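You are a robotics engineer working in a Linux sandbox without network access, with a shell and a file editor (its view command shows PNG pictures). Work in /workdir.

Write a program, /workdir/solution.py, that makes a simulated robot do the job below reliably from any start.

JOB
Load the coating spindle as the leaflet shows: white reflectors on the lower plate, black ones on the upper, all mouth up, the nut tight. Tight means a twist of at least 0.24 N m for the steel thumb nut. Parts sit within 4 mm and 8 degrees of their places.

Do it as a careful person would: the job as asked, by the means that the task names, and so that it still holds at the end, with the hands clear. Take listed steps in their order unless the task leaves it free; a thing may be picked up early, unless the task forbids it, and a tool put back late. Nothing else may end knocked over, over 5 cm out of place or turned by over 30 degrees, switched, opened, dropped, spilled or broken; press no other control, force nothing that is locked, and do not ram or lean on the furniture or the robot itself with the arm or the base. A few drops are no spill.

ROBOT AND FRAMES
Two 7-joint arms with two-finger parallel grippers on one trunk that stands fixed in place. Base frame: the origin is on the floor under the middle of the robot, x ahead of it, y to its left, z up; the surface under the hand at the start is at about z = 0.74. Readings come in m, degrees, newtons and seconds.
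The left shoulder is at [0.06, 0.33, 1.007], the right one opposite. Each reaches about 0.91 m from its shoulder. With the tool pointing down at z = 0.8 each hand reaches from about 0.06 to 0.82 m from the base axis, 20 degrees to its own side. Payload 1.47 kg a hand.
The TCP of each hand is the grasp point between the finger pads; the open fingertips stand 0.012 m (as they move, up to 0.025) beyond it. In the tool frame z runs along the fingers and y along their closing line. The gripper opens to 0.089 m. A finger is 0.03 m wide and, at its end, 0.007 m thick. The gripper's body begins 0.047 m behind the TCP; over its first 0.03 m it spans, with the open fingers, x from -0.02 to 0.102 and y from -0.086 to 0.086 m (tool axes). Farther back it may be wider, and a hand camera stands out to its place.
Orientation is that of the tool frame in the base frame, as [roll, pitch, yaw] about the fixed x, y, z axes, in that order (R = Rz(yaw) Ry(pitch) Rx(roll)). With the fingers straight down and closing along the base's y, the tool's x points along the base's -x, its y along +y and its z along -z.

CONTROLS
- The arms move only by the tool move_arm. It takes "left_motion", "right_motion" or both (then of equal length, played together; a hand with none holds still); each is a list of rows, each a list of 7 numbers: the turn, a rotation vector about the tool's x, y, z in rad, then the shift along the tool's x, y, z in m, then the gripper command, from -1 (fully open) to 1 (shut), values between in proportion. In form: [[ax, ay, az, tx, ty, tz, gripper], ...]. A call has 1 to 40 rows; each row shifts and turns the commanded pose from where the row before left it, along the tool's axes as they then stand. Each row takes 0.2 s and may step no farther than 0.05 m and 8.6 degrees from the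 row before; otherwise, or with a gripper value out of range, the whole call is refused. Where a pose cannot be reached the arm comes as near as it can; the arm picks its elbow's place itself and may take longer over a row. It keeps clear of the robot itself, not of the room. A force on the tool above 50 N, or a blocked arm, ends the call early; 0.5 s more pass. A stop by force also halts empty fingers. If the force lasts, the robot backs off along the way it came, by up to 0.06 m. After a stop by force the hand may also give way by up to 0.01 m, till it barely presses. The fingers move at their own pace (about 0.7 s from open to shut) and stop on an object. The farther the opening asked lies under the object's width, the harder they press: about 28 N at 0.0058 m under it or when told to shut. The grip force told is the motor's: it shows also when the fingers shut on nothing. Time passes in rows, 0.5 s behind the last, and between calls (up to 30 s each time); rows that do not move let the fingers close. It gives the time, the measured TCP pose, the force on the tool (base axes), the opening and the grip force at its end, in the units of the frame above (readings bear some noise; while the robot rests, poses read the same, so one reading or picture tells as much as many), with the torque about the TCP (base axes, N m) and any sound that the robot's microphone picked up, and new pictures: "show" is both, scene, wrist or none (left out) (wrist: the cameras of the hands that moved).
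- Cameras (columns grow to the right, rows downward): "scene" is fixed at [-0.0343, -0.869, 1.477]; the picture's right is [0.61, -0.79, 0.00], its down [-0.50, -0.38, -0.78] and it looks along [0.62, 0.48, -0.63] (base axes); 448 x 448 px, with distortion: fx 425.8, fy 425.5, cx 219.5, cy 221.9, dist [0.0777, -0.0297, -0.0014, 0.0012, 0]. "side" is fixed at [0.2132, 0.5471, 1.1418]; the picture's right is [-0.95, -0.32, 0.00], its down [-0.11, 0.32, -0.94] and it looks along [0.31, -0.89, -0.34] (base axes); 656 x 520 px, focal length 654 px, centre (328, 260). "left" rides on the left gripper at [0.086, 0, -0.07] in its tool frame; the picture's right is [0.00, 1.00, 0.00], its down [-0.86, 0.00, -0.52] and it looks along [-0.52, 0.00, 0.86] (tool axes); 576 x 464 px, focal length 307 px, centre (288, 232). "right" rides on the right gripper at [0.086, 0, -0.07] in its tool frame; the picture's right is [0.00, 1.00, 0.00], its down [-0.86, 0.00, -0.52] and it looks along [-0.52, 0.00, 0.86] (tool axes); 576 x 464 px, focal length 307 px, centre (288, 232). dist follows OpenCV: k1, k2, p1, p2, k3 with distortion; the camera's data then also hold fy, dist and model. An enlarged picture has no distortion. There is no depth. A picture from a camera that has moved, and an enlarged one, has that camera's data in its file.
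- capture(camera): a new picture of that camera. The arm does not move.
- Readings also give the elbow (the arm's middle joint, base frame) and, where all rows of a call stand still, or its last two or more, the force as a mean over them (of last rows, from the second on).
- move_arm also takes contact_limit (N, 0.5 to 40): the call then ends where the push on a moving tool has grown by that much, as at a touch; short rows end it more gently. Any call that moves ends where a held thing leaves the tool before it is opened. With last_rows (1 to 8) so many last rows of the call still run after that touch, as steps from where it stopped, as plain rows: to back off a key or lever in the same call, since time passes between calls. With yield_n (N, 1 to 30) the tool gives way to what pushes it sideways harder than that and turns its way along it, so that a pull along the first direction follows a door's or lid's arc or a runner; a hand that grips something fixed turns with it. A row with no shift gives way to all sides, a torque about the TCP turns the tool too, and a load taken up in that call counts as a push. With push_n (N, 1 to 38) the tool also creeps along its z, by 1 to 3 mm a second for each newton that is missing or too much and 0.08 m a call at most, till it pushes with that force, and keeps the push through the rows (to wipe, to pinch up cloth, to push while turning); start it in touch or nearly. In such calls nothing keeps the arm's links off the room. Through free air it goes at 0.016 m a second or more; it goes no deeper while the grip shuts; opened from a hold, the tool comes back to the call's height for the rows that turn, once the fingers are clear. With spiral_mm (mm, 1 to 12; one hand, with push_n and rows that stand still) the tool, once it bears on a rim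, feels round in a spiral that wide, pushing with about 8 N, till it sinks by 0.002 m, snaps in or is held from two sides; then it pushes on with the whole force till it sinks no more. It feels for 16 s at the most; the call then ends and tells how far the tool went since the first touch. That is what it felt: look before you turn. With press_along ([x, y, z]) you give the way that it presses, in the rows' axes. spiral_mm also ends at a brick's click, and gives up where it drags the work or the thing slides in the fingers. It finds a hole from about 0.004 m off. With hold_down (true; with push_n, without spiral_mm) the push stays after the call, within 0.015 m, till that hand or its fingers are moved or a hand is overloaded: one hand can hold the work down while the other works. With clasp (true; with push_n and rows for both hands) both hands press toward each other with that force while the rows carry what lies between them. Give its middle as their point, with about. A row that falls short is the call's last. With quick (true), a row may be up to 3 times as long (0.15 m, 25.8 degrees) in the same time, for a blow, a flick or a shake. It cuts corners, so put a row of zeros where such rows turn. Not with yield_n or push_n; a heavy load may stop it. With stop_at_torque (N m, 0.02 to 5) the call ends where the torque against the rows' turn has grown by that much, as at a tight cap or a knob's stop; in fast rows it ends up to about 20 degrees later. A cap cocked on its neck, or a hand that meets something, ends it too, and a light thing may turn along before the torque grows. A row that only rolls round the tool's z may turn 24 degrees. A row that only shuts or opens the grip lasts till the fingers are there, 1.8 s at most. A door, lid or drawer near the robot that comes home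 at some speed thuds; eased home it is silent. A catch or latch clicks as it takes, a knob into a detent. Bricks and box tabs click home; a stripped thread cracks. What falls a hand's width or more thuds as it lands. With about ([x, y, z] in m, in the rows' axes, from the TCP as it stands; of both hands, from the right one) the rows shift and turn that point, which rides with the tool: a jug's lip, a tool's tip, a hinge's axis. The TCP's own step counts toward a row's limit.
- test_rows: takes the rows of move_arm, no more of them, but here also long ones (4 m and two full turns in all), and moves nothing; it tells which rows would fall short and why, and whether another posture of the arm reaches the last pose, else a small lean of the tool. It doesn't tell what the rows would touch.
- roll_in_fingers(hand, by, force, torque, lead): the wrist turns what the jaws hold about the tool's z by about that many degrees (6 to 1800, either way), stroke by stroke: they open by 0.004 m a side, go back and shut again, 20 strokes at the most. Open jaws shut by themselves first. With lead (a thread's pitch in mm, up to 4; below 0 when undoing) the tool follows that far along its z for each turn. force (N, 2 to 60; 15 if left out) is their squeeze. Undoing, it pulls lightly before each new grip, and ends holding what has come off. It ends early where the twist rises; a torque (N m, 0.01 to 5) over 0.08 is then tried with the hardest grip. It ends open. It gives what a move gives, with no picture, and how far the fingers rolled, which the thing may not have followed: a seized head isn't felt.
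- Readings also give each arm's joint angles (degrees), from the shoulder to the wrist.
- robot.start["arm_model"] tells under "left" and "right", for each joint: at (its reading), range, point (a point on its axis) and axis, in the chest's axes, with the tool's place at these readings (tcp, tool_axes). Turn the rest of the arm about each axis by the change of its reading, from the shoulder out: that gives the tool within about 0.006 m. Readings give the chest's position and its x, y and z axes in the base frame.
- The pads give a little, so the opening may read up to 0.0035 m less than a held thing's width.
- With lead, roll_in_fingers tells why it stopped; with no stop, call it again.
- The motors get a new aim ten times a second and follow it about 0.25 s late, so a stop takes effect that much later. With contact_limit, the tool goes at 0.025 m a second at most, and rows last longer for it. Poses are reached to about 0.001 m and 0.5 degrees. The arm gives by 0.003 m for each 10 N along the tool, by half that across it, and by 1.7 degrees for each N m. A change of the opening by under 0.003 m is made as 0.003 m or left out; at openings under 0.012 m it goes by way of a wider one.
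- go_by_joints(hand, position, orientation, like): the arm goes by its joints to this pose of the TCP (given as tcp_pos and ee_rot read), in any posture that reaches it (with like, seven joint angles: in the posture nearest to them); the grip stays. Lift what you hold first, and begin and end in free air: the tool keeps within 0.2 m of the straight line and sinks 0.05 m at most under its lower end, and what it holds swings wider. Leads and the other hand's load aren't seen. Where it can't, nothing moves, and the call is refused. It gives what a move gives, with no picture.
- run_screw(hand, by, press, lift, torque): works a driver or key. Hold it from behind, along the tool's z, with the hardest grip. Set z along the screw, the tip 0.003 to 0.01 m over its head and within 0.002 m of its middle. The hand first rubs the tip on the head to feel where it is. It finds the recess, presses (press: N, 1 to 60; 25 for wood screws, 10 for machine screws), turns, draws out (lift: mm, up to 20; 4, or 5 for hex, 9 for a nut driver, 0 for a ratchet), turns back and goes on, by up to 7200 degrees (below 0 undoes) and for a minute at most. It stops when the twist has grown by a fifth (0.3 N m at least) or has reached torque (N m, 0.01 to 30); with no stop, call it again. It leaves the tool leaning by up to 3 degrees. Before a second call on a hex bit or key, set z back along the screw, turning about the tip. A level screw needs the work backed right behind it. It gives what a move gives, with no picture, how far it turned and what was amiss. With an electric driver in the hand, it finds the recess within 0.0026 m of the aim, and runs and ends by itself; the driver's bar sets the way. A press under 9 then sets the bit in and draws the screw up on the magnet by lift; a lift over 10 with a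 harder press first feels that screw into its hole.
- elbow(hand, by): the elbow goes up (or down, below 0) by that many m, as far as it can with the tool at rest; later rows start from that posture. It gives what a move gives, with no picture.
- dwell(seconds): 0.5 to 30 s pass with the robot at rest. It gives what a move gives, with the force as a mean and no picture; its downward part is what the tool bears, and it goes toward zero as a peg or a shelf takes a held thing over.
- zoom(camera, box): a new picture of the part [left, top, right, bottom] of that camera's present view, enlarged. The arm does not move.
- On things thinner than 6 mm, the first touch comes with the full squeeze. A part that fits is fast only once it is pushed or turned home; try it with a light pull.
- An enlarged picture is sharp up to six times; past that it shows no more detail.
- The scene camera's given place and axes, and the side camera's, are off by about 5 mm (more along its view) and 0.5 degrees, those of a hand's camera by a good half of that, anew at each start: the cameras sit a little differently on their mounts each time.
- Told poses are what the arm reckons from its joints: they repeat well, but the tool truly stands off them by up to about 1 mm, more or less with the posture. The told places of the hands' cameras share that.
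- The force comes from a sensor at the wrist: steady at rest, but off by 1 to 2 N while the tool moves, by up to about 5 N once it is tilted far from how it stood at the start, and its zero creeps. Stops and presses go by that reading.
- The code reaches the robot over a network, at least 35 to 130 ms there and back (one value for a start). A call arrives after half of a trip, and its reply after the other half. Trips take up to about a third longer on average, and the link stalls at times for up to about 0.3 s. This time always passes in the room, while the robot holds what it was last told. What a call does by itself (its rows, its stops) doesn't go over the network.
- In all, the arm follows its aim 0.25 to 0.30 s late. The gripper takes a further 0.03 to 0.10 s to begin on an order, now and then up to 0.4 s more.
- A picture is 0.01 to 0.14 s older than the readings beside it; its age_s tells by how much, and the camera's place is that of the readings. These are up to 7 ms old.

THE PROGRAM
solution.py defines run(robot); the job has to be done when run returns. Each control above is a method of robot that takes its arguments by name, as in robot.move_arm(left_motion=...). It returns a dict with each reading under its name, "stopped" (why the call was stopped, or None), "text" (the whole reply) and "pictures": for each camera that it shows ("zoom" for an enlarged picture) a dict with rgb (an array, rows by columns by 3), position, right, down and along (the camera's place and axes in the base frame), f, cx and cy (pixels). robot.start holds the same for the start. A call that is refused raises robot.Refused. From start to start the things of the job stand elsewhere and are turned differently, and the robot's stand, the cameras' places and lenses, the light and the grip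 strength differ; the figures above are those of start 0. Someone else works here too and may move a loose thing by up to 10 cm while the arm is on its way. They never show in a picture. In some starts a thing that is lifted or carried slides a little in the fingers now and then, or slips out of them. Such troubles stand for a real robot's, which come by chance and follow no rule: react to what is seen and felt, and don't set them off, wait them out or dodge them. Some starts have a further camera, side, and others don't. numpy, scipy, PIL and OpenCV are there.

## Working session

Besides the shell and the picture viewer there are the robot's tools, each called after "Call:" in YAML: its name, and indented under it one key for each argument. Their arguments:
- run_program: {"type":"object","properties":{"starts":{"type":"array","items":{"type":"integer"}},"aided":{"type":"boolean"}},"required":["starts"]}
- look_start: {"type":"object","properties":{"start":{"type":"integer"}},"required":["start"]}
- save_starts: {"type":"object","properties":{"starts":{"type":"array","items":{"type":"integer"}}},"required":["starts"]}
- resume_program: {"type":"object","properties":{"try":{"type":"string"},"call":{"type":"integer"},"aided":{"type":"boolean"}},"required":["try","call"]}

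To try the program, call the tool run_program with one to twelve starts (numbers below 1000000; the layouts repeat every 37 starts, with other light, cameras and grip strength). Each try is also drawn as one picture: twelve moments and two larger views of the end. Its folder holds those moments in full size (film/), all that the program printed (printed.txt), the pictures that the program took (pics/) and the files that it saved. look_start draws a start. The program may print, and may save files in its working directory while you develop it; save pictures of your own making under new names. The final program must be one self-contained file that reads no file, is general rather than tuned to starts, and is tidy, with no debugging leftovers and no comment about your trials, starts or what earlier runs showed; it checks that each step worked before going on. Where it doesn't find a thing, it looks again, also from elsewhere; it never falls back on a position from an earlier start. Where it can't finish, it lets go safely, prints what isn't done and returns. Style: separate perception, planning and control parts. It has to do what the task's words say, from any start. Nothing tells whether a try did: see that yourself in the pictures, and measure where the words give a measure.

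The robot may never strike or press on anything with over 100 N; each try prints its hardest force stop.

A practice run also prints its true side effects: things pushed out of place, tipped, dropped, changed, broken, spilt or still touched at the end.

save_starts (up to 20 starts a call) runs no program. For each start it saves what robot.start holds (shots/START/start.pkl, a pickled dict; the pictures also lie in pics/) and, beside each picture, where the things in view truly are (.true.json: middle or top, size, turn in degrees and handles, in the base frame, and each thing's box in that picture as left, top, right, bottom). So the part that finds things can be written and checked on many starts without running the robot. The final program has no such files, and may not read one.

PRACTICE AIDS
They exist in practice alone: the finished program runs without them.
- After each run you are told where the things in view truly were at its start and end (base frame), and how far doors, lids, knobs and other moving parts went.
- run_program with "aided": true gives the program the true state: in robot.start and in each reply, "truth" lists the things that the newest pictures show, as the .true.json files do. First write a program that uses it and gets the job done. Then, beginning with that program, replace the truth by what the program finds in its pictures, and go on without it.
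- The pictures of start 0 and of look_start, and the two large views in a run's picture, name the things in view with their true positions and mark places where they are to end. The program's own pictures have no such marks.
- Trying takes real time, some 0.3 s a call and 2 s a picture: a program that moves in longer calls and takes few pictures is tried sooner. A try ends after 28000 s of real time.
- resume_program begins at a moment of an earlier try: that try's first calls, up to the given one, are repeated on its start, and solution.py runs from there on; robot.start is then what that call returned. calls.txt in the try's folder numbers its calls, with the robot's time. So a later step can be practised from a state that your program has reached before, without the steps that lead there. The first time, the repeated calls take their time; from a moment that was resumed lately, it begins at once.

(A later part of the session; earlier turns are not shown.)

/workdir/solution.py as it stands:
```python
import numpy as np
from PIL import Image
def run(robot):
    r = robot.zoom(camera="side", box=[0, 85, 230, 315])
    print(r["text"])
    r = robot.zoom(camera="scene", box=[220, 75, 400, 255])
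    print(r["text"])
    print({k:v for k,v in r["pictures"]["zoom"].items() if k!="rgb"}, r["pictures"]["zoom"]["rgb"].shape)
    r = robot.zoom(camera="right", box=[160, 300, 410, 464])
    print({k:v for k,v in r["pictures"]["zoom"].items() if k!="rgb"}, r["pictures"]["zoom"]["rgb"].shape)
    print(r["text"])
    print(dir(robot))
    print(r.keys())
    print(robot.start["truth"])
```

View /workdir/m.png

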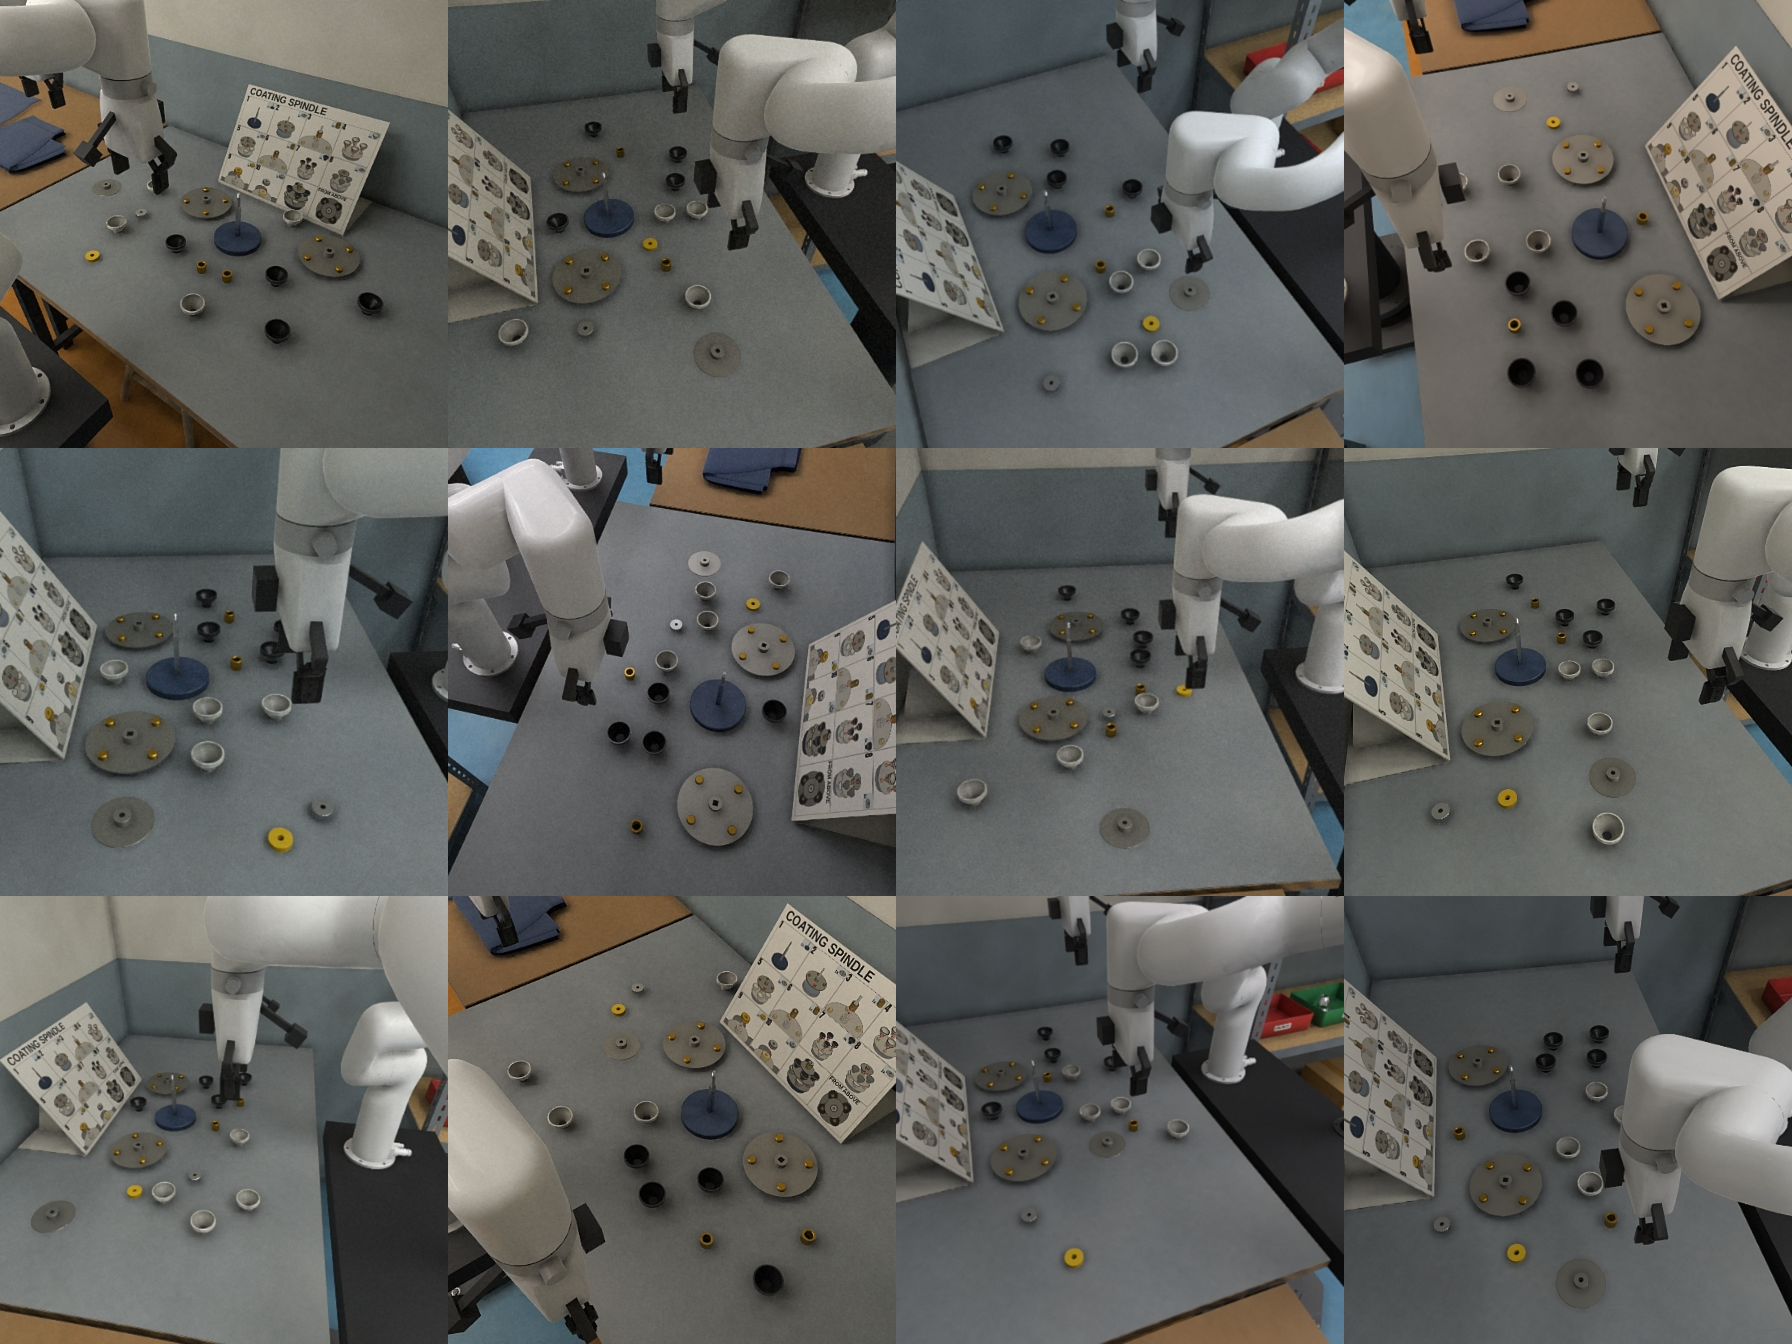

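```bash
cd /workdir; ls runs runs/003_start0 runs/003_start0/pics; head -c 2500 runs/003_start0/printed.txt; cat runs/003_start0/calls.txt
```

```text
runs:
003_start0

runs/003_start0:
calls.txt
film
film.png
pics
printed.txt
solution.py

runs/003_start0/pics:
000_left.json
000_left.png
000_right.json
000_right.png
000_scene.json
000_scene.png
000_side.json
000_side.png
001_zoom.json
001_zoom.png
002_zoom.json
002_zoom.png
003_zoom.json
003_zoom.png
2.26 times; it has an f, cx and cy of its own
2.51 times; it has an f, cx and cy of its own
{'position': array([-0.0343, -0.869 ,  1.477 ]), 'right': array([ 0.6124, -0.7906,  0.    ]), 'down': array([-0.4957, -0.384 , -0.779 ]), 'along': array([ 0.6159,  0.4771, -0.627 ]), 'f': 1068.1, 'cx': 0.2, 'cy': 364.9, 'age_s': 0.033} (448, 448, 3)
{'position': array([ 0.2914, -0.3784,  1.1509]), 'right': array([-0.001,  1.   ,  0.003]), 'down': array([ 8.552e-01, -7.000e-04,  5.181e-01]), 'along': array([ 0.5181,  0.003 , -0.8552]), 'f': 706.6, 'cx': 294.9, 'cy': -70.5, 'age_s': 0.024} (464, 576, 3)
2.30 times; it has an f, cx and cy of its own
['Refused', '__class__', '__copy__', '__deepcopy__', '__delattr__', '__dict__', '__dir__', '__doc__', '__eq__', '__firstlineno__', '__format__', '__ge__', '__getattr__', '__getattribute__', '__getstate__', '__gt__', '__hash__', '__init__', '__init_subclass__', '__le__', '__lt__', '__module__', '__ne__', '__new__', '__reduce__', '__reduce_ex__', '__repr__', '__setattr__', '__sizeof__', '__static_attributes__', '__str__', '__subclasshook__', '__weakref__', '_answer', '_n', 'start']
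dict_keys(['stopped', 'text', '2.30 times; it has an f, cx and cy of its own', 'truth', 'pictures'])
[{'name': 'tier plate', 'centre': [0.728, -0.228, 0.753], 'size': [0.148, 0.148, 0.027], 'yaw': -96.0, 'tilt': 0, 'foot_top_z': [0.74, 0.767]}, {'name': 'brass spacer', 'centre': [0.53, -0.454, 0.751], 'size': [0.024, 0.024, 0.022], 'yaw': -132.0, 'tilt': 0, 'foot_top_z': [0.74, 0.762]}, {'name': 'white raw reflector', 'centre': [0.406, -0.455, 0.756], 'size': [0.052, 0.052, 0.033], 'yaw': -72.0, 'tilt': 0, 'foot_top_z': [0.74, 0.773]}, {'name': 'white raw reflector', 'centre': [0.685, -0.071, 0.756], 'size': [0.052, 0.052, 0.033], 'yaw': -52.0, 'tilt': 0, 'foot_top_z': [0.74, 0.773]}, {'name': 'white raw reflector', 'centre': [0.802, -0.47, 0.756], 'size': [0.052, 0.052, 0.033], 'yaw': -178.0, 'tilt': 0, 'foot_top_z': [0.74, 0.773]}, {'name': 'white raw reflector', 'centre': [0.493, -0.115, 0.756], 'size': [0.052, 0.052, 0.033], 'yaw': 1.0, 'tilt': 0, 'foot_top_z': [0.74, 0.773]}, {'name': 'tier plate', 'centre': [0.742, -0.607, 0.753], 'size': [0.148, 0.148, 0.027], 'yaw': -82.0, 'tilt': 0, 'foot_top_z': [0.74, 0.767]}, {'name': 'brass spacer', 'centre': [0.516, -0.388, 0.751], 'size': [0.024, 0.024, 0.022], 'yaw': 15.0, 'tilt': 0, 'foot_top_z': [0.74, 0.762]}, {'name': 'black raw reflector', 'centre': [0.643, -0.751, 0.756], 'size': [0.052, 0.0521 0.1 s zoom
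2 0.1 s zoom
3 0.2 s zoom
```

```bash
cd /workdir; cat > devlib.py <<'EOF'
import numpy as np, cv2
from scipy.spatial.transform import Rotation as Rot
def R_of(rpy): return Rot.from_euler("xyz", rpy, degrees=True).as_matrix()
DOWN = np.diag([-1.0, 1.0, -1.0])
def Rz(d): return Rot.from_euler("z", d, degrees=True).as_matrix()
def Ry(d): return Rot.from_euler("y", d, degrees=True).as_matrix()
def Rx(d): return Rot.from_euler("x", d, degrees=True).as_matrix()
class Arm:
    def __init__(s, robot, side):
        s.robot, s.side, s.g = robot, side, -1.0
        s.read(robot.start)
    def read(s, r):
        s.r = r
        s.p = np.array(r[s.side+"_tcp_pos"], float); s.R = R_of(r[s.side+"_ee_rot"])
        s.F = np.array(r[s.side+"_ft_force"]); s.M = np.array(r[s.side+"_moment"]); s.w = r[s.side+"_width"]
        return r
    def rows(s, p, R, step=0.045, ang=8.0, p0=None, R0=None):
        p0 = s.p if p0 is None else p0; R0 = s.R if R0 is None else R0
        rv = Rot.from_matrix(R0.T @ R).as_rotvec()
        n = int(max(1, np.ceil(np.linalg.norm(p-p0)/step), np.ceil(np.degrees(np.linalg.norm(rv))/ang)))
        out = []; Rc = R0
        for i in range(n):
            out.append([*(rv/n), *(Rc.T @ ((p-p0)/n)), s.g])
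            Rc = Rc @ Rot.from_rotvec(rv/n).as_matrix()
        return [[float(v) for v in r] for r in out]
    def call(s, rows, **kw):
        return s.read(s.robot.move_arm(**{s.side+"_motion": rows}, **kw))
    def go(s, p, R=None, step=0.045, ang=8.0, **kw):
        R = s.R if R is None else R
        rows = s.rows(np.array(p, float), R, step, ang)
        while rows:
            r = s.call(rows[:40], **kw); rows = rows[40:]
            if r["stopped"]: print("STOP", r["stopped"]); break
        return r
    def grip(s, g, n=1):
        s.g = g
        return s.call([[0,0,0,0,0,0,g]]*n)
    def width(s, w, n=1): return s.grip(1-2*w/0.0887, n)
    def show(s, tag=""):
        print(tag, s.r["t"], s.p, s.r[s.side+"_ee_rot"], "F", s.F, "M", s.M, "w", s.w, s.r[s.side+"_grip_force"], s.r[s.side+"_joint angles"], s.r["stopped"])
def project(pic, P):
    d = np.asarray(P, float) - np.array(pic["position"])
    z = d @ np.array(pic["along"])
    return np.stack([pic["cx"] + pic["f"]*(d @ np.array(pic["right"]))/z, pic["cy"] + pic["f"]*(d @ np.array(pic["down"]))/z], -1)
def zoom_at(robot, cam, pic, P, half):
    u, v = project(pic, P)
    h = half*464/576
    return robot.zoom(camera=cam, box=[int(u-half), int(v-h), int(u+half), int(v+h)])["pictures"]["zoom"]
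EOF
cat > body.py <<'EOF'
def run(robot):
    a = Arm(robot, "right")
    r = a.go([0.72, -0.39, 1.09], Ry(-20) @ DOWN, show="wrist"); a.show()
    print(r["text"])
    for y in (0, 120, 240):
      for x in (100, 220, 340):
        robot.zoom(camera="right", box=[x, y, x+150, y+121])
EOF
cat devlib.py body.py > solution.py
```

```text
(no output)
```

Call:
run_program:
  starts: [0]

```text
start 0: the program ran to its end; ended at 3 s after 10 calls; force stops 0; side effects: none; picture: runs/004_start0/film.png
truly, at the start (base frame, m): tier plate middle [0.728, -0.228, 0.753], turned -96.0 degrees; brass spacer middle [0.53, -0.454, 0.751], turned -132.0 degrees; white raw reflector middle [0.406, -0.455, 0.756], turned -72.0 degrees; white raw reflector middle [0.685, -0.071, 0.756], turned -52.0 degrees; white raw reflector middle [0.802, -0.47, 0.756], turned -178.0 degrees; white raw reflector middle [0.493, -0.115, 0.756], turned 1.0 degrees; tier plate middle [0.742, -0.607, 0.753], turned -82.0 degrees; brass spacer middle [0.516, -0.388, 0.751], turned 15.0 degrees; black raw reflector middle [0.643, -0.751, 0.756], turned -48.0 degrees; black raw reflector middle [0.46, -0.634, 0.756], turned 171.0 degrees; black raw reflector middle [0.532, -0.291, 0.756], turned -148.0 degrees; black raw reflector middle [0.59, -0.551, 0.756], turned 105.0 degrees; shield disc middle [0.61, 0.069, 0.747], turned -148.0 degrees; lot ring middle [0.384, -0.145, 0.745], turned 75.0 degrees; steel thumb nut middle [0.577, -0.116, 0.747], turned 24.0 degrees; coating spindle middle [0.66, -0.39, 0.815], turned -90.0 degrees
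truly, at the end (base frame, m): tier plate middle [0.728, -0.228, 0.753], turned -96.0 degrees; brass spacer middle [0.53, -0.454, 0.751], turned -132.0 degrees; white raw reflector middle [0.406, -0.455, 0.756], turned -72.0 degrees; white raw reflector middle [0.685, -0.071, 0.756], turned -52.0 degrees; white raw reflector middle [0.802, -0.47, 0.756], turned -178.0 degrees; white raw reflector middle [0.493, -0.115, 0.756], turned 1.0 degrees; tier plate middle [0.742, -0.607, 0.753], turned -82.0 degrees; brass spacer middle [0.516, -0.388, 0.751], turned 15.0 degrees; black raw reflector middle [0.643, -0.751, 0.756], turned -48.0 degrees; black raw reflector middle [0.46, -0.634, 0.756], turned 171.0 degrees; black raw reflector middle [0.532, -0.291, 0.756], turned -148.0 degrees; black raw reflector middle [0.59, -0.551, 0.756], turned 105.0 degrees; shield disc middle [0.61, 0.069, 0.747], turned -148.0 degrees; lot ring middle [0.384, -0.145, 0.745], turned 75.0 degrees; steel thumb nut middle [0.577, -0.116, 0.747], turned 24.0 degrees; leaflet middle [0.939, -0.39, 0.873], turned -90.0 degrees
 2.5 [ 0.7202 -0.3905  1.0903] [-179.9, 20.0, 180.0] F [ 0.1 -0.4  0.7] M [0.05 0.03 0.  ] w 0.0887 0.1 [-11.7, 22.1, 7.7, 74.7, -1.4, 63.4, 175.4] None
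t: 2.5
left_tcp_pos: [0.4627, 0.0153, 1.0905]
left_ee_rot: [-180.0, 0.1, -179.9]
left_ft_force: [-0.1, -0.1, 0.2]
left_moment: [0.01, -0.01, 0.0]
left_width: 0.0887
left_grip_force: 0.1
left_joint angles: [26.4, 6.9, 12.6, 88.6, -1.5, 84.6, -140.8]
left_elbow: [0.132, 0.2811, 1.2919]
right_tcp_pos: [0.7202, -0.3905, 1.0903]
right_ee_rot: [-179.9, 20.0, 180.0]
right_ft_force: [0.1, -0.4, 0.7]
right_moment: [0.05, 0.03, 0.0]
right_width: 0.0887
right_grip_force: 0.1
right_joint angles: [-11.7, 22.1, 7.7, 74.7, -1.4, 63.4, 175.4]
right_elbow: [0.2171, -0.3551, 1.259]
right joints allow a turn about the tool's z of: [0.0, -360.0]
chest position: [-0.0, 0.0001, 1.0069]
chest axes: [[1.0, 0.0001, 0.0001], [-0.0001, 1.0, 0.0], [-0.0001, 0.0, 1.0]]
```

```bash
cd /workdir; ls runs/004_start0/pics; python3 -c "
from PIL import Image
import glob
fs=sorted(glob.glob('runs/004_start0/pics/*zoom.png'))
W=Image.new('RGB',(576*3,464*3))
for i,f in enumerate(fs): W.paste(Image.open(f),(576*(i%3),464*(i//3)))
W.rotate(180).save('m.png')
"
```

```text
000_left.json
000_left.png
000_right.json
000_right.png
000_scene.json
000_scene.png
000_side.json
000_side.png
001_right.json
001_right.png
002_zoom.json
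002_zoom.png
003_zoom.json
003_zoom.png
004_zoom.json
004_zoom.png
005_zoom.json
005_zoom.png
006_zoom.json
006_zoom.png
007_zoom.json
007_zoom.png
008_zoom.json
008_zoom.png
009_zoom.json
009_zoom.png
010_zoom.json
010_zoom.png
```

View /workdir/m.png

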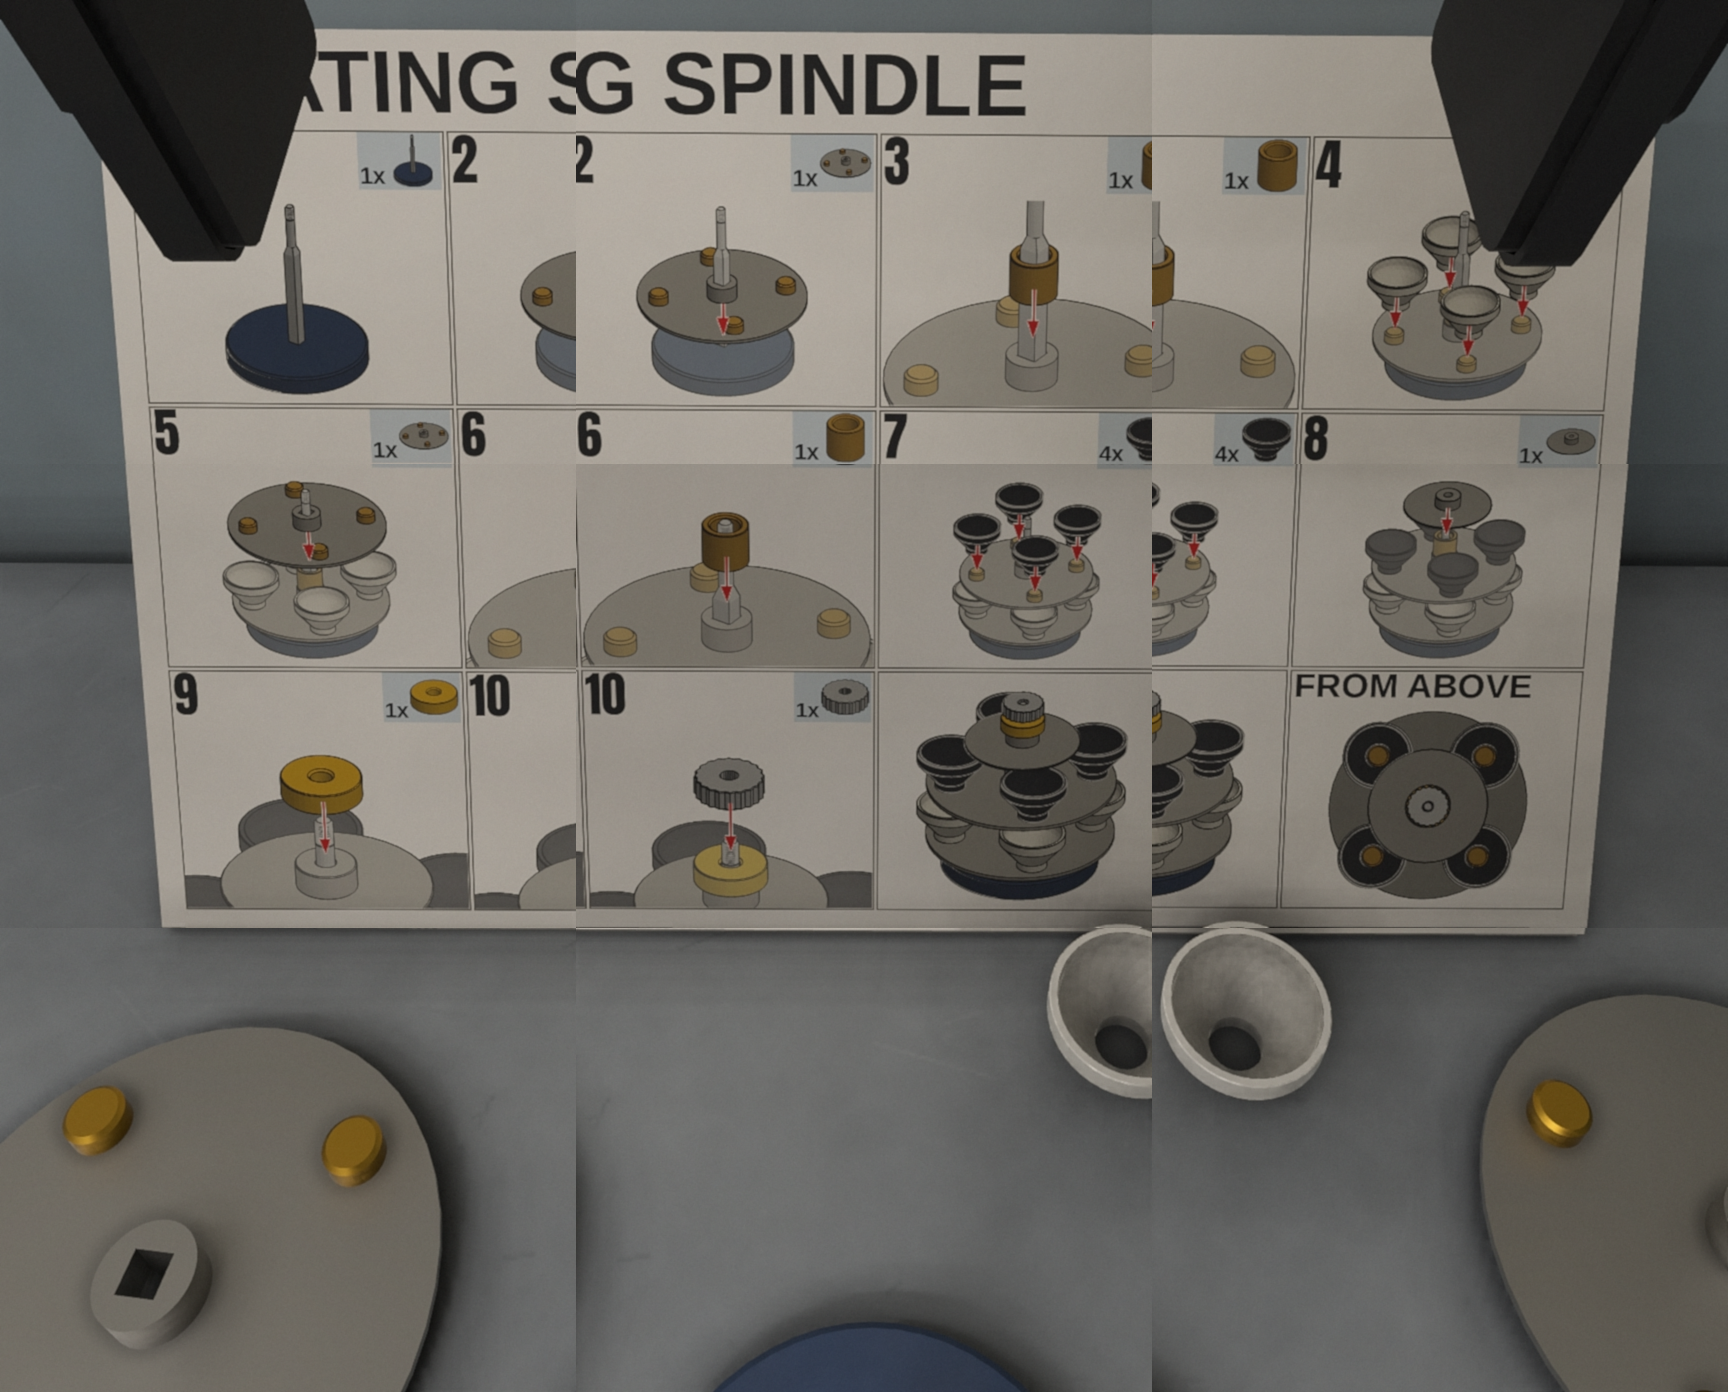

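```bash
cd /workdir; cat > lay.py <<'EOF'
import json,glob,numpy as np,cv2
def truth(s):
    T={}
    for f in glob.glob(f'shots/{s}/pics/*.true.json'):
        for t in json.load(open(f))['things']:
            T[(t['name'],tuple(t['centre']))]=t
    return list(T.values())
if __name__=="__main__":
  W=np.full((5*290,8*230,3),200,np.uint8)
  from collections import defaultdict
  A=defaultdict(list)
  for s in range(37):
    T=truth(s); ox,oy=(s%8)*230,(s//8)*290
    print(s,len(T),[(t['name'],t['centre'],t['yaw'],t['size']) for t in T if t['name'] in('coating spindle','leaflet')], set((t['tilt'],t['foot_top_z'][0]) for t in T))
    for t in T:
        A[t['name']].append(t['centre'][:2]+t['size'])
        x,y=t['centre'][:2]; c={'tie':(90,90,90),'bra':(0,100,200),'whi':(255,255,255),'bla':(0,0,0),'shi':(0,150,0),'lot':(0,255,255),'ste':(0,0,255),'coa':(255,0,0),'lea':(255,0,255)}[t['name'][:3]]
        cv2.circle(W,(int(ox+(x-0.2)*270),int(oy+(0.2-y)*270)),int(min(t['size'][:2])/2*270),c,-1 if t['name']!='leaflet' else 1)
    cv2.rectangle(W,(ox,oy),(ox+230,oy+290),(0,0,0)); cv2.putText(W,str(s),(ox+3,oy+15),0,0.5,(0,0,0))
  cv2.imwrite('m.png',W)
  for k,v in A.items():
    v=np.array(v); print(k,len(v),v.min(0),v.max(0), 'reachR',np.hypot(v[:,0]-.06,v[:,1]+.33).max().round(3))
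EOF
python3 lay.py
```

```text
0 16 [('coating spindle', [0.66, -0.39, 0.815], -90.0, [0.124, 0.124, 0.151])] {(0, 0.74)}
1 16 [('coating spindle', [0.66, -0.34, 0.815], -90.0, [0.124, 0.124, 0.151])] {(0, 0.74)}
2 16 [('coating spindle', [0.61, -0.34, 0.815], -90.0, [0.124, 0.124, 0.151])] {(0, 0.74)}
3 15 [] {(0, 0.74)}
4 15 [] {(0, 0.74)}
5 16 [('coating spindle', [0.61, -0.34, 0.815], -90.0, [0.124, 0.124, 0.151])] {(0, 0.74)}
6 16 [('coating spindle', [0.66, -0.39, 0.815], -90.0, [0.124, 0.124, 0.151])] {(0, 0.74)}
7 15 [] {(0, 0.74)}
8 16 [('coating spindle', [0.61, -0.39, 0.815], -90.0, [0.124, 0.124, 0.151])] {(0, 0.74)}
9 15 [] {(0, 0.74)}
10 16 [('coating spindle', [0.61, -0.34, 0.815], -90.0, [0.124, 0.124, 0.151])] {(0, 0.74)}
11 16 [('coating spindle', [0.61, -0.44, 0.815], -90.0, [0.124, 0.124, 0.151])] {(0, 0.74)}
12 16 [('coating spindle', [0.61, -0.39, 0.815], -90.0, [0.124, 0.124, 0.151])] {(0, 0.74)}
13 16 [('coating spindle', [0.61, -0.39, 0.815], -90.0, [0.124, 0.124, 0.151])] {(0, 0.74)}
14 16 [('coating spindle', [0.66, -0.39, 0.815], -90.0, [0.124, 0.124, 0.151])] {(0, 0.74)}
15 16 [('coating spindle', [0.61, -0.44, 0.815], -90.0, [0.124, 0.124, 0.151])] {(0, 0.74)}
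16 16 [('coating spindle', [0.66, -0.34, 0.815], -90.0, [0.124, 0.124, 0.151])] {(0, 0.74)}
17 16 [('coating spindle', [0.66, -0.34, 0.815], -90.0, [0.124, 0.124, 0.151])] {(0, 0.74)}
18 16 [('coating spindle', [0.66, -0.34, 0.815], -90.0, [0.124, 0.124, 0.151])] {(0, 0.74)}
19 16 [('coating spindle', [0.61, -0.39, 0.815], -90.0, [0.124, 0.124, 0.151])] {(0, 0.74)}
20 16 [('coating spindle', [0.66, -0.34, 0.815], -90.0, [0.124, 0.124, 0.151])] {(0, 0.74)}
21 15 [] {(0, 0.74)}
22 16 [('coating spindle', [0.66, -0.34, 0.815], -90.0, [0.124, 0.124, 0.151])] {(0, 0.74)}
23 16 [('coating spindle', [0.66, -0.34, 0.815], -90.0, [0.124, 0.124, 0.151])] {(0, 0.74)}
24 16 [('coating spindle', [0.61, -0.39, 0.815], -90.0, [0.124, 0.124, 0.151])] {(0, 0.74)}
25 16 [('coating spindle', [0.66, -0.34, 0.815], -90.0, [0.124, 0.124, 0.151])] {(0, 0.74)}
26 16 [('coating spindle', [0.61, -0.44, 0.815], -90.0, [0.124, 0.124, 0.151])] {(0, 0.74)}
27 16 [('coating spindle', [0.61, -0.44, 0.815], -90.0, [0.124, 0.124, 0.151])] {(0, 0.74)}
28 16 [('coating spindle', [0.61, -0.39, 0.815], -90.0, [0.124, 0.124, 0.151])] {(0, 0.74)}
29 16 [('coating spindle', [0.66, -0.34, 0.815], -90.0, [0.124, 0.124, 0.151])] {(0, 0.74)}
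30 16 [('coating spindle', [0.66, -0.39, 0.815], -90.0, [0.124, 0.124, 0.151])] {(0, 0.74)}
31 16 [('coating spindle', [0.61, -0.44, 0.815], -90.0, [0.124, 0.124, 0.151])] {(0, 0.74)}
32 16 [('coating spindle', [0.61, -0.34, 0.815], -90.0, [0.124, 0.124, 0.151])] {(0, 0.74)}
33 16 [('coating spindle', [0.61, -0.44, 0.815], -90.0, [0.124, 0.124, 0.151])] {(0, 0.74)}
34 15 [] {(0, 0.74)}
35 16 [('coating spindle', [0.66, -0.34, 0.815], -90.0, [0.124, 0.124, 0.151])] {(0, 0.74)}
36 16 [('coating spindle', [0.66, -0.34, 0.815], -90.0, [0.124, 0.124, 0.151])] {(0, 0.74)}
tier plate 74 [ 0.637 -0.704  0.148  0.148  0.027] [0.797 0.059 0.148 0.148 0.027] reachR 0.794
brass spacer 74 [ 0.332 -0.765  0.024  0.024  0.022] [ 0.782 -0.037  0.024  0.024  0.022] reachR 0.737
white raw reflector 148 [ 0.31  -0.505  0.052  0.052  0.033] [0.885 0.133 0.052 0.052 0.033] reachR 0.868
black raw reflector 148 [ 0.313 -0.808  0.052  0.052  0.033] [ 0.822 -0.221  0.052  0.052  0.033] reachR 0.834
shield disc 37 [ 0.376 -0.179  0.09   0.09   0.014] [0.77  0.123 0.09  0.09  0.014] reachR 0.79
lot ring 37 [ 0.319 -0.302  0.034  0.034  0.01 ] [0.831 0.113 0.034 0.034 0.01 ] reachR 0.827
steel thumb nut 37 [ 0.398 -0.394  0.032  0.032  0.014] [0.878 0.114 0.032 0.032 0.014] reachR 0.864
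coating spindle 31 [ 0.61  -0.44   0.124  0.124  0.151] [ 0.66  -0.34   0.124  0.124  0.151] reachR 0.603
```

View /workdir/m.png

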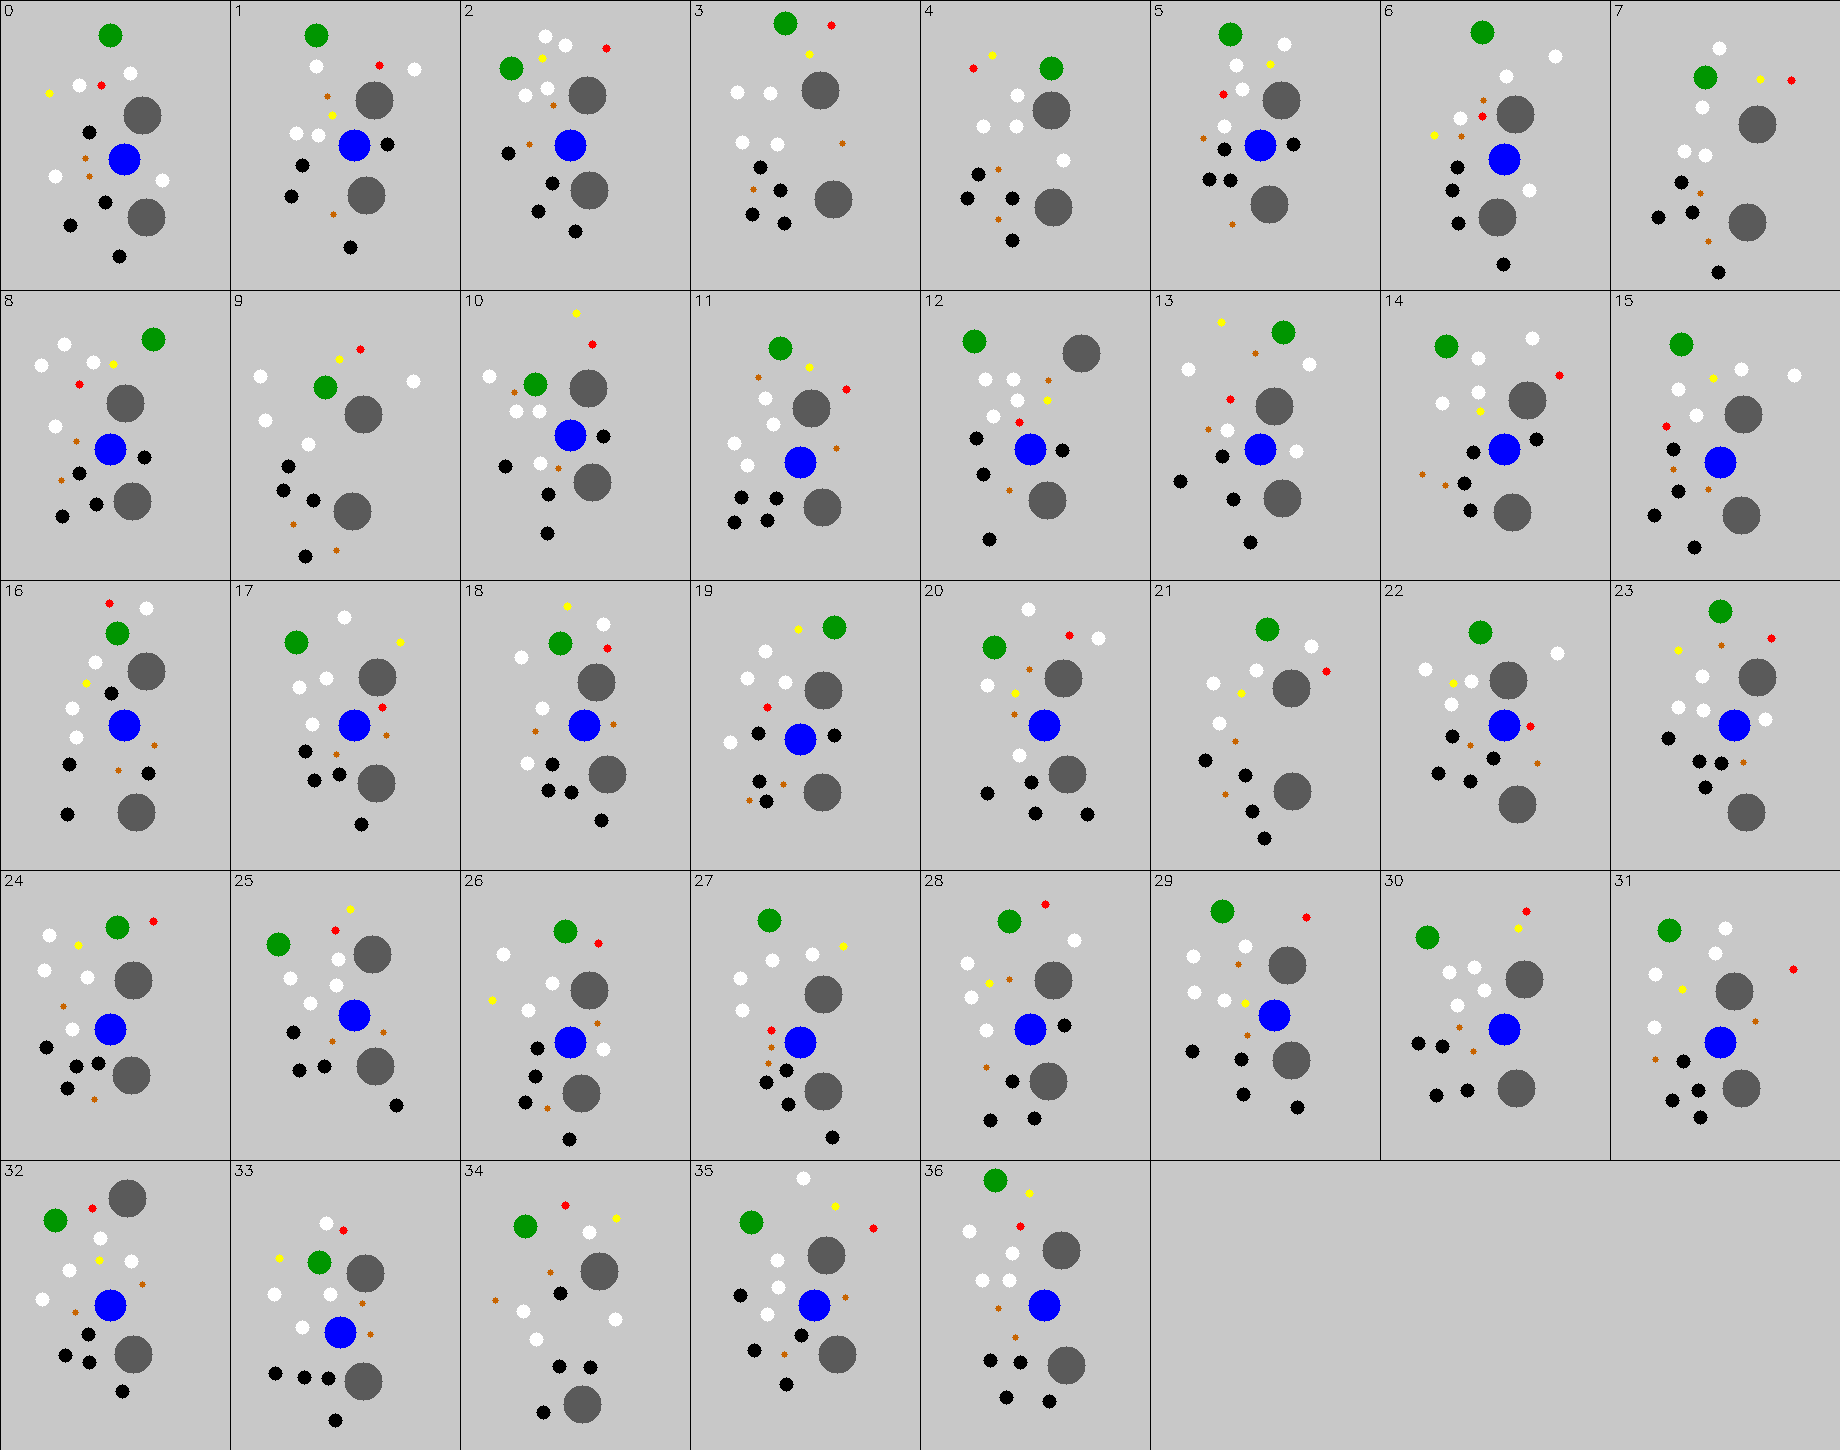

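```bash
cd /workdir; cat > body.py <<'EOF'
def run(robot):
    a = Arm(robot, "right"); b = Arm(robot, "left")
    side = robot.start["pictures"]["side"]
    T = robot.start["truth"]
    for P, h in [([0.728,-0.228,0.753],60),([0.685,-0.071,0.756],55),([0.61,0.069,0.747],55),([0.577,-0.116,0.747],55),([0.66,-0.39,0.83],70),([0.384,-0.145,0.745],55)]:
        zoom_at(robot, "side", side, P, h)
    # close view of the spindle
    r = a.go([0.57,-0.39,0.93], Ry(-20)@DOWN, show="wrist"); a.show()
    pic = r["pictures"]["right"]
    for z in (0.88, 0.84, 0.79, 0.76):
        zoom_at(robot, "right", pic, [0.66,-0.39,z], 48)
    a.go([0.5,-0.39,1.0], DOWN)
    for P in ([0.516,-0.388,0.751],[0.406,-0.455,0.756],[0.384,-0.145,0.745],[0.577,-0.116,0.747],[0.61,0.069,0.747],[0.742,-0.607,0.753]):
        a.go([a.p[0],a.p[1],0.97])
        if P[1] > -0.2 and b.p[1] < 0.2: b.go([0.4,0.4,1.09])
        a.go([P[0],P[1],0.97])
        r = a.go([P[0],P[1],P[2]+0.06], show="wrist"); a.show()
        zoom_at(robot, "right", r["pictures"]["right"], P, 60)
    print(r["text"])
EOF
cat devlib.py body.py > solution.py
cat > mont.py <<'EOF'
import sys,glob
from PIL import Image, ImageDraw
def mont(fs,cols,out='m.png',size=None,rot=False):
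    ims=[Image.open(f).convert('RGB') for f in fs]
    w,h=size or (max(i.width for i in ims),max(i.height for i in ims))
    W=Image.new('RGB',(w*cols,h*((len(ims)+cols-1)//cols)))
    for i,m in enumerate(ims):
        if rot: m=m.rotate(180)
        m.thumbnail((w,h)); ImageDraw.Draw(m).text((3,3),fs[i].split('/')[-1],fill=(255,255,0)); W.paste(m,(w*(i%cols),h*(i//cols)))
    W.save(out)
if __name__=="__main__":
    cols=int(sys.argv[1]); w=int(sys.argv[2]); mont(sys.argv[3:],cols,size=(w,int(w*464/576)) if w else None)
EOF
```

```text
(no output)
```

Call:
run_program:
  starts: [0]
  aided: true

```text
start 0: the program ran to its end; ended at 36 s after 37 calls; force stops 0; side effects: none; picture: runs/005_start0/film.png
truly, at the start (base frame, m): tier plate middle [0.728, -0.228, 0.753], turned -96.0 degrees; brass spacer middle [0.53, -0.454, 0.751], turned -132.0 degrees; white raw reflector middle [0.406, -0.455, 0.756], turned -72.0 degrees; white raw reflector middle [0.685, -0.071, 0.756], turned -52.0 degrees; white raw reflector middle [0.802, -0.47, 0.756], turned -178.0 degrees; white raw reflector middle [0.493, -0.115, 0.756], turned 1.0 degrees; tier plate middle [0.742, -0.607, 0.753], turned -82.0 degrees; brass spacer middle [0.516, -0.388, 0.751], turned 15.0 degrees; black raw reflector middle [0.643, -0.751, 0.756], turned -48.0 degrees; black raw reflector middle [0.46, -0.634, 0.756], turned 171.0 degrees; black raw reflector middle [0.532, -0.291, 0.756], turned -148.0 degrees; black raw reflector middle [0.59, -0.551, 0.756], turned 105.0 degrees; shield disc middle [0.61, 0.069, 0.747], turned -148.0 degrees; lot ring middle [0.384, -0.145, 0.745], turned 75.0 degrees; steel thumb nut middle [0.577, -0.116, 0.747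], turned 24.0 degrees; coating spindle middle [0.66, -0.39, 0.815], turned -90.0 degrees
truly, at the end (base frame, m): tier plate middle [0.728, -0.228, 0.753], turned -96.0 degrees; brass spacer middle [0.53, -0.454, 0.751], turned -132.0 degrees; white raw reflector middle [0.406, -0.455, 0.756], turned -72.0 degrees; white raw reflector middle [0.685, -0.071, 0.756], turned -52.0 degrees; white raw reflector middle [0.802, -0.47, 0.756], turned -178.0 degrees; white raw reflector middle [0.493, -0.115, 0.756], turned 1.0 degrees; tier plate middle [0.742, -0.607, 0.753], turned -82.0 degrees; brass spacer middle [0.516, -0.388, 0.751], turned 15.0 degrees; black raw reflector middle [0.643, -0.751, 0.756], turned -48.0 degrees; black raw reflector middle [0.46, -0.634, 0.756], turned 171.0 degrees; black raw reflector middle [0.532, -0.291, 0.756], turned -148.0 degrees; black raw reflector middle [0.59, -0.551, 0.756], turned 105.0 degrees; shield disc middle [0.61, 0.069, 0.747], turned -148.0 degrees; lot ring middle [0.384, -0.145, 0.745], turned 75.0 degrees; steel thumb nut middle [0.577, -0.116, 0.747], turned 24.0 degrees; coating spindle middle [0.66, -0.39, 0.815], turned -90.0 degrees
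 2.4 [ 0.57   -0.3908  0.9307] [179.8, 19.9, 179.9] F [-0.1 -0.1  0. ] M [ 0.02 -0.01  0.  ] w 0.0887 0.1 [-71.1, -1.9, 63.6, 131.2, 8.8, 30.2, 166.0] None
 7.0 [ 0.5153 -0.3889  0.8109] [-179.8, 0.1, 179.8] F [ 0.1 -0.2  0.2] M [0.02 0.02 0.02] w 0.0887 0.1 [-16.1, 12.3, 8.8, 130.5, -3.4, 37.3, 175.4] None
 11.0 [ 0.4072 -0.4549  0.816 ] [-179.7, 0.0, -180.0] F [ 0.  -0.2  0.4] M [ 0.03 -0.02 -0.01] w 0.0887 0.1 [-21.2, -3.2, 1.6, 149.0, -0.3, 34.1, 160.5] None
 19.9 [ 0.3841 -0.1443  0.8047] [-179.8, 0.1, -179.9] F [ 0.  -0.1  0.1] M [0.02 0.   0.  ] w 0.0887 0.1 [-59.3, -50.9, 89.4, 142.9, 63.4, 60.0, 164.7] None
 24.8 [ 0.5771 -0.1156  0.8062] [-179.8, 0.1, -179.9] F [-0.1  0.   0.1] M [ 0.01  0.   -0.01] w 0.0887 0.2 [-101.7, -60.5, 106.9, 101.6, 62.4, 69.5, 166.1] None
 29.5 [ 0.5918 -0.0277  0.9664] [-179.8, 0.5, -179.9] F [-0.2  0.   0.1] M [-0.01 -0.02  0.  ] w 0.0887 0.1 [-109.4, -83.2, 65.1, 73.7, 90.0, 115.3, 175.3] None
 35.6 [ 0.7222 -0.5353  0.9349] [-179.8, 0.6, -179.7] F [-0.2 -0.1  0.2] M [ 0.01 -0.03  0.  ] w 0.0887 0.0 [-175.6, -72.6, 92.3, 38.6, 77.3, 101.5, 144.5] None
t: 35.6
left_tcp_pos: [0.4, 0.4002, 1.0893]
left_ee_rot: [180.0, 0.0, -179.9]
left_ft_force: [-0.3, -0.1, 0.0]
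left_moment: [0.0, -0.05, -0.01]
left_width: 0.0887
left_grip_force: 0.1
left_joint angles: [31.6, -31.2, -31.7, 120.6, -15.8, 86.8, -175.3]
left_elbow: [-0.0221, 0.413, 1.281]
right_tcp_pos: [0.7222, -0.5353, 0.9349]
right_ee_rot: [-179.8, 0.6, -179.7]
right_ft_force: [-0.2, -0.1, 0.2]
right_moment: [0.01, -0.03, 0.0]
right_width: 0.0887
right_grip_force: 0.0
right_joint angles: [-175.6, -72.6, 92.3, 38.6, 77.3, 101.5, 144.5]
right_elbow: [0.3431, -0.3609, 1.0919]
right hand out of reach, approached as far as the arm can: row 2 (row 2: joint 1 at its end (1 is at the shoulder); short by 0.032 m and 0.0 degrees)
right joints allow a turn about the tool's z of: [30.0, -320.0]
chest position: [0.0001, -0.0, 1.0069]
chest axes: [[1.0, 0.0, 0.0], [0.0, 1.0, 0.0], [0.0, 0.0, 1.0]]
```

```bash
cd /workdir; python3 mont.py 3 0 $(ls runs/005_start0/pics/*zoom.png | head -6); cp m.png m1.png; python3 mont.py 4 0 $(ls runs/005_start0/pics/*zoom.png | tail -n +7 | head -8); ls runs/005_start0/pics/*.png
```

```text
runs/005_start0/pics/000_left.png
runs/005_start0/pics/000_right.png
runs/005_start0/pics/000_scene.png
runs/005_start0/pics/000_side.png
runs/005_start0/pics/001_zoom.png
runs/005_start0/pics/002_zoom.png
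runs/005_start0/pics/003_zoom.png
runs/005_start0/pics/004_zoom.png
runs/005_start0/pics/005_zoom.png
runs/005_start0/pics/006_zoom.png
runs/005_start0/pics/007_right.png
runs/005_start0/pics/008_zoom.png
runs/005_start0/pics/009_zoom.png
runs/005_start0/pics/010_zoom.png
runs/005_start0/pics/011_zoom.png
runs/005_start0/pics/016_right.png
runs/005_start0/pics/017_zoom.png
runs/005_start0/pics/020_right.png
runs/005_start0/pics/022_zoom.png
runs/005_start0/pics/027_right.png
runs/005_start0/pics/028_zoom.png
runs/005_start0/pics/032_right.png
runs/005_start0/pics/033_zoom.png
runs/005_start0/pics/037_right.png
runs/005_start0/pics/038_zoom.png
runs/005_start0/pics/042_right.png
runs/005_start0/pics/043_zoom.png
```

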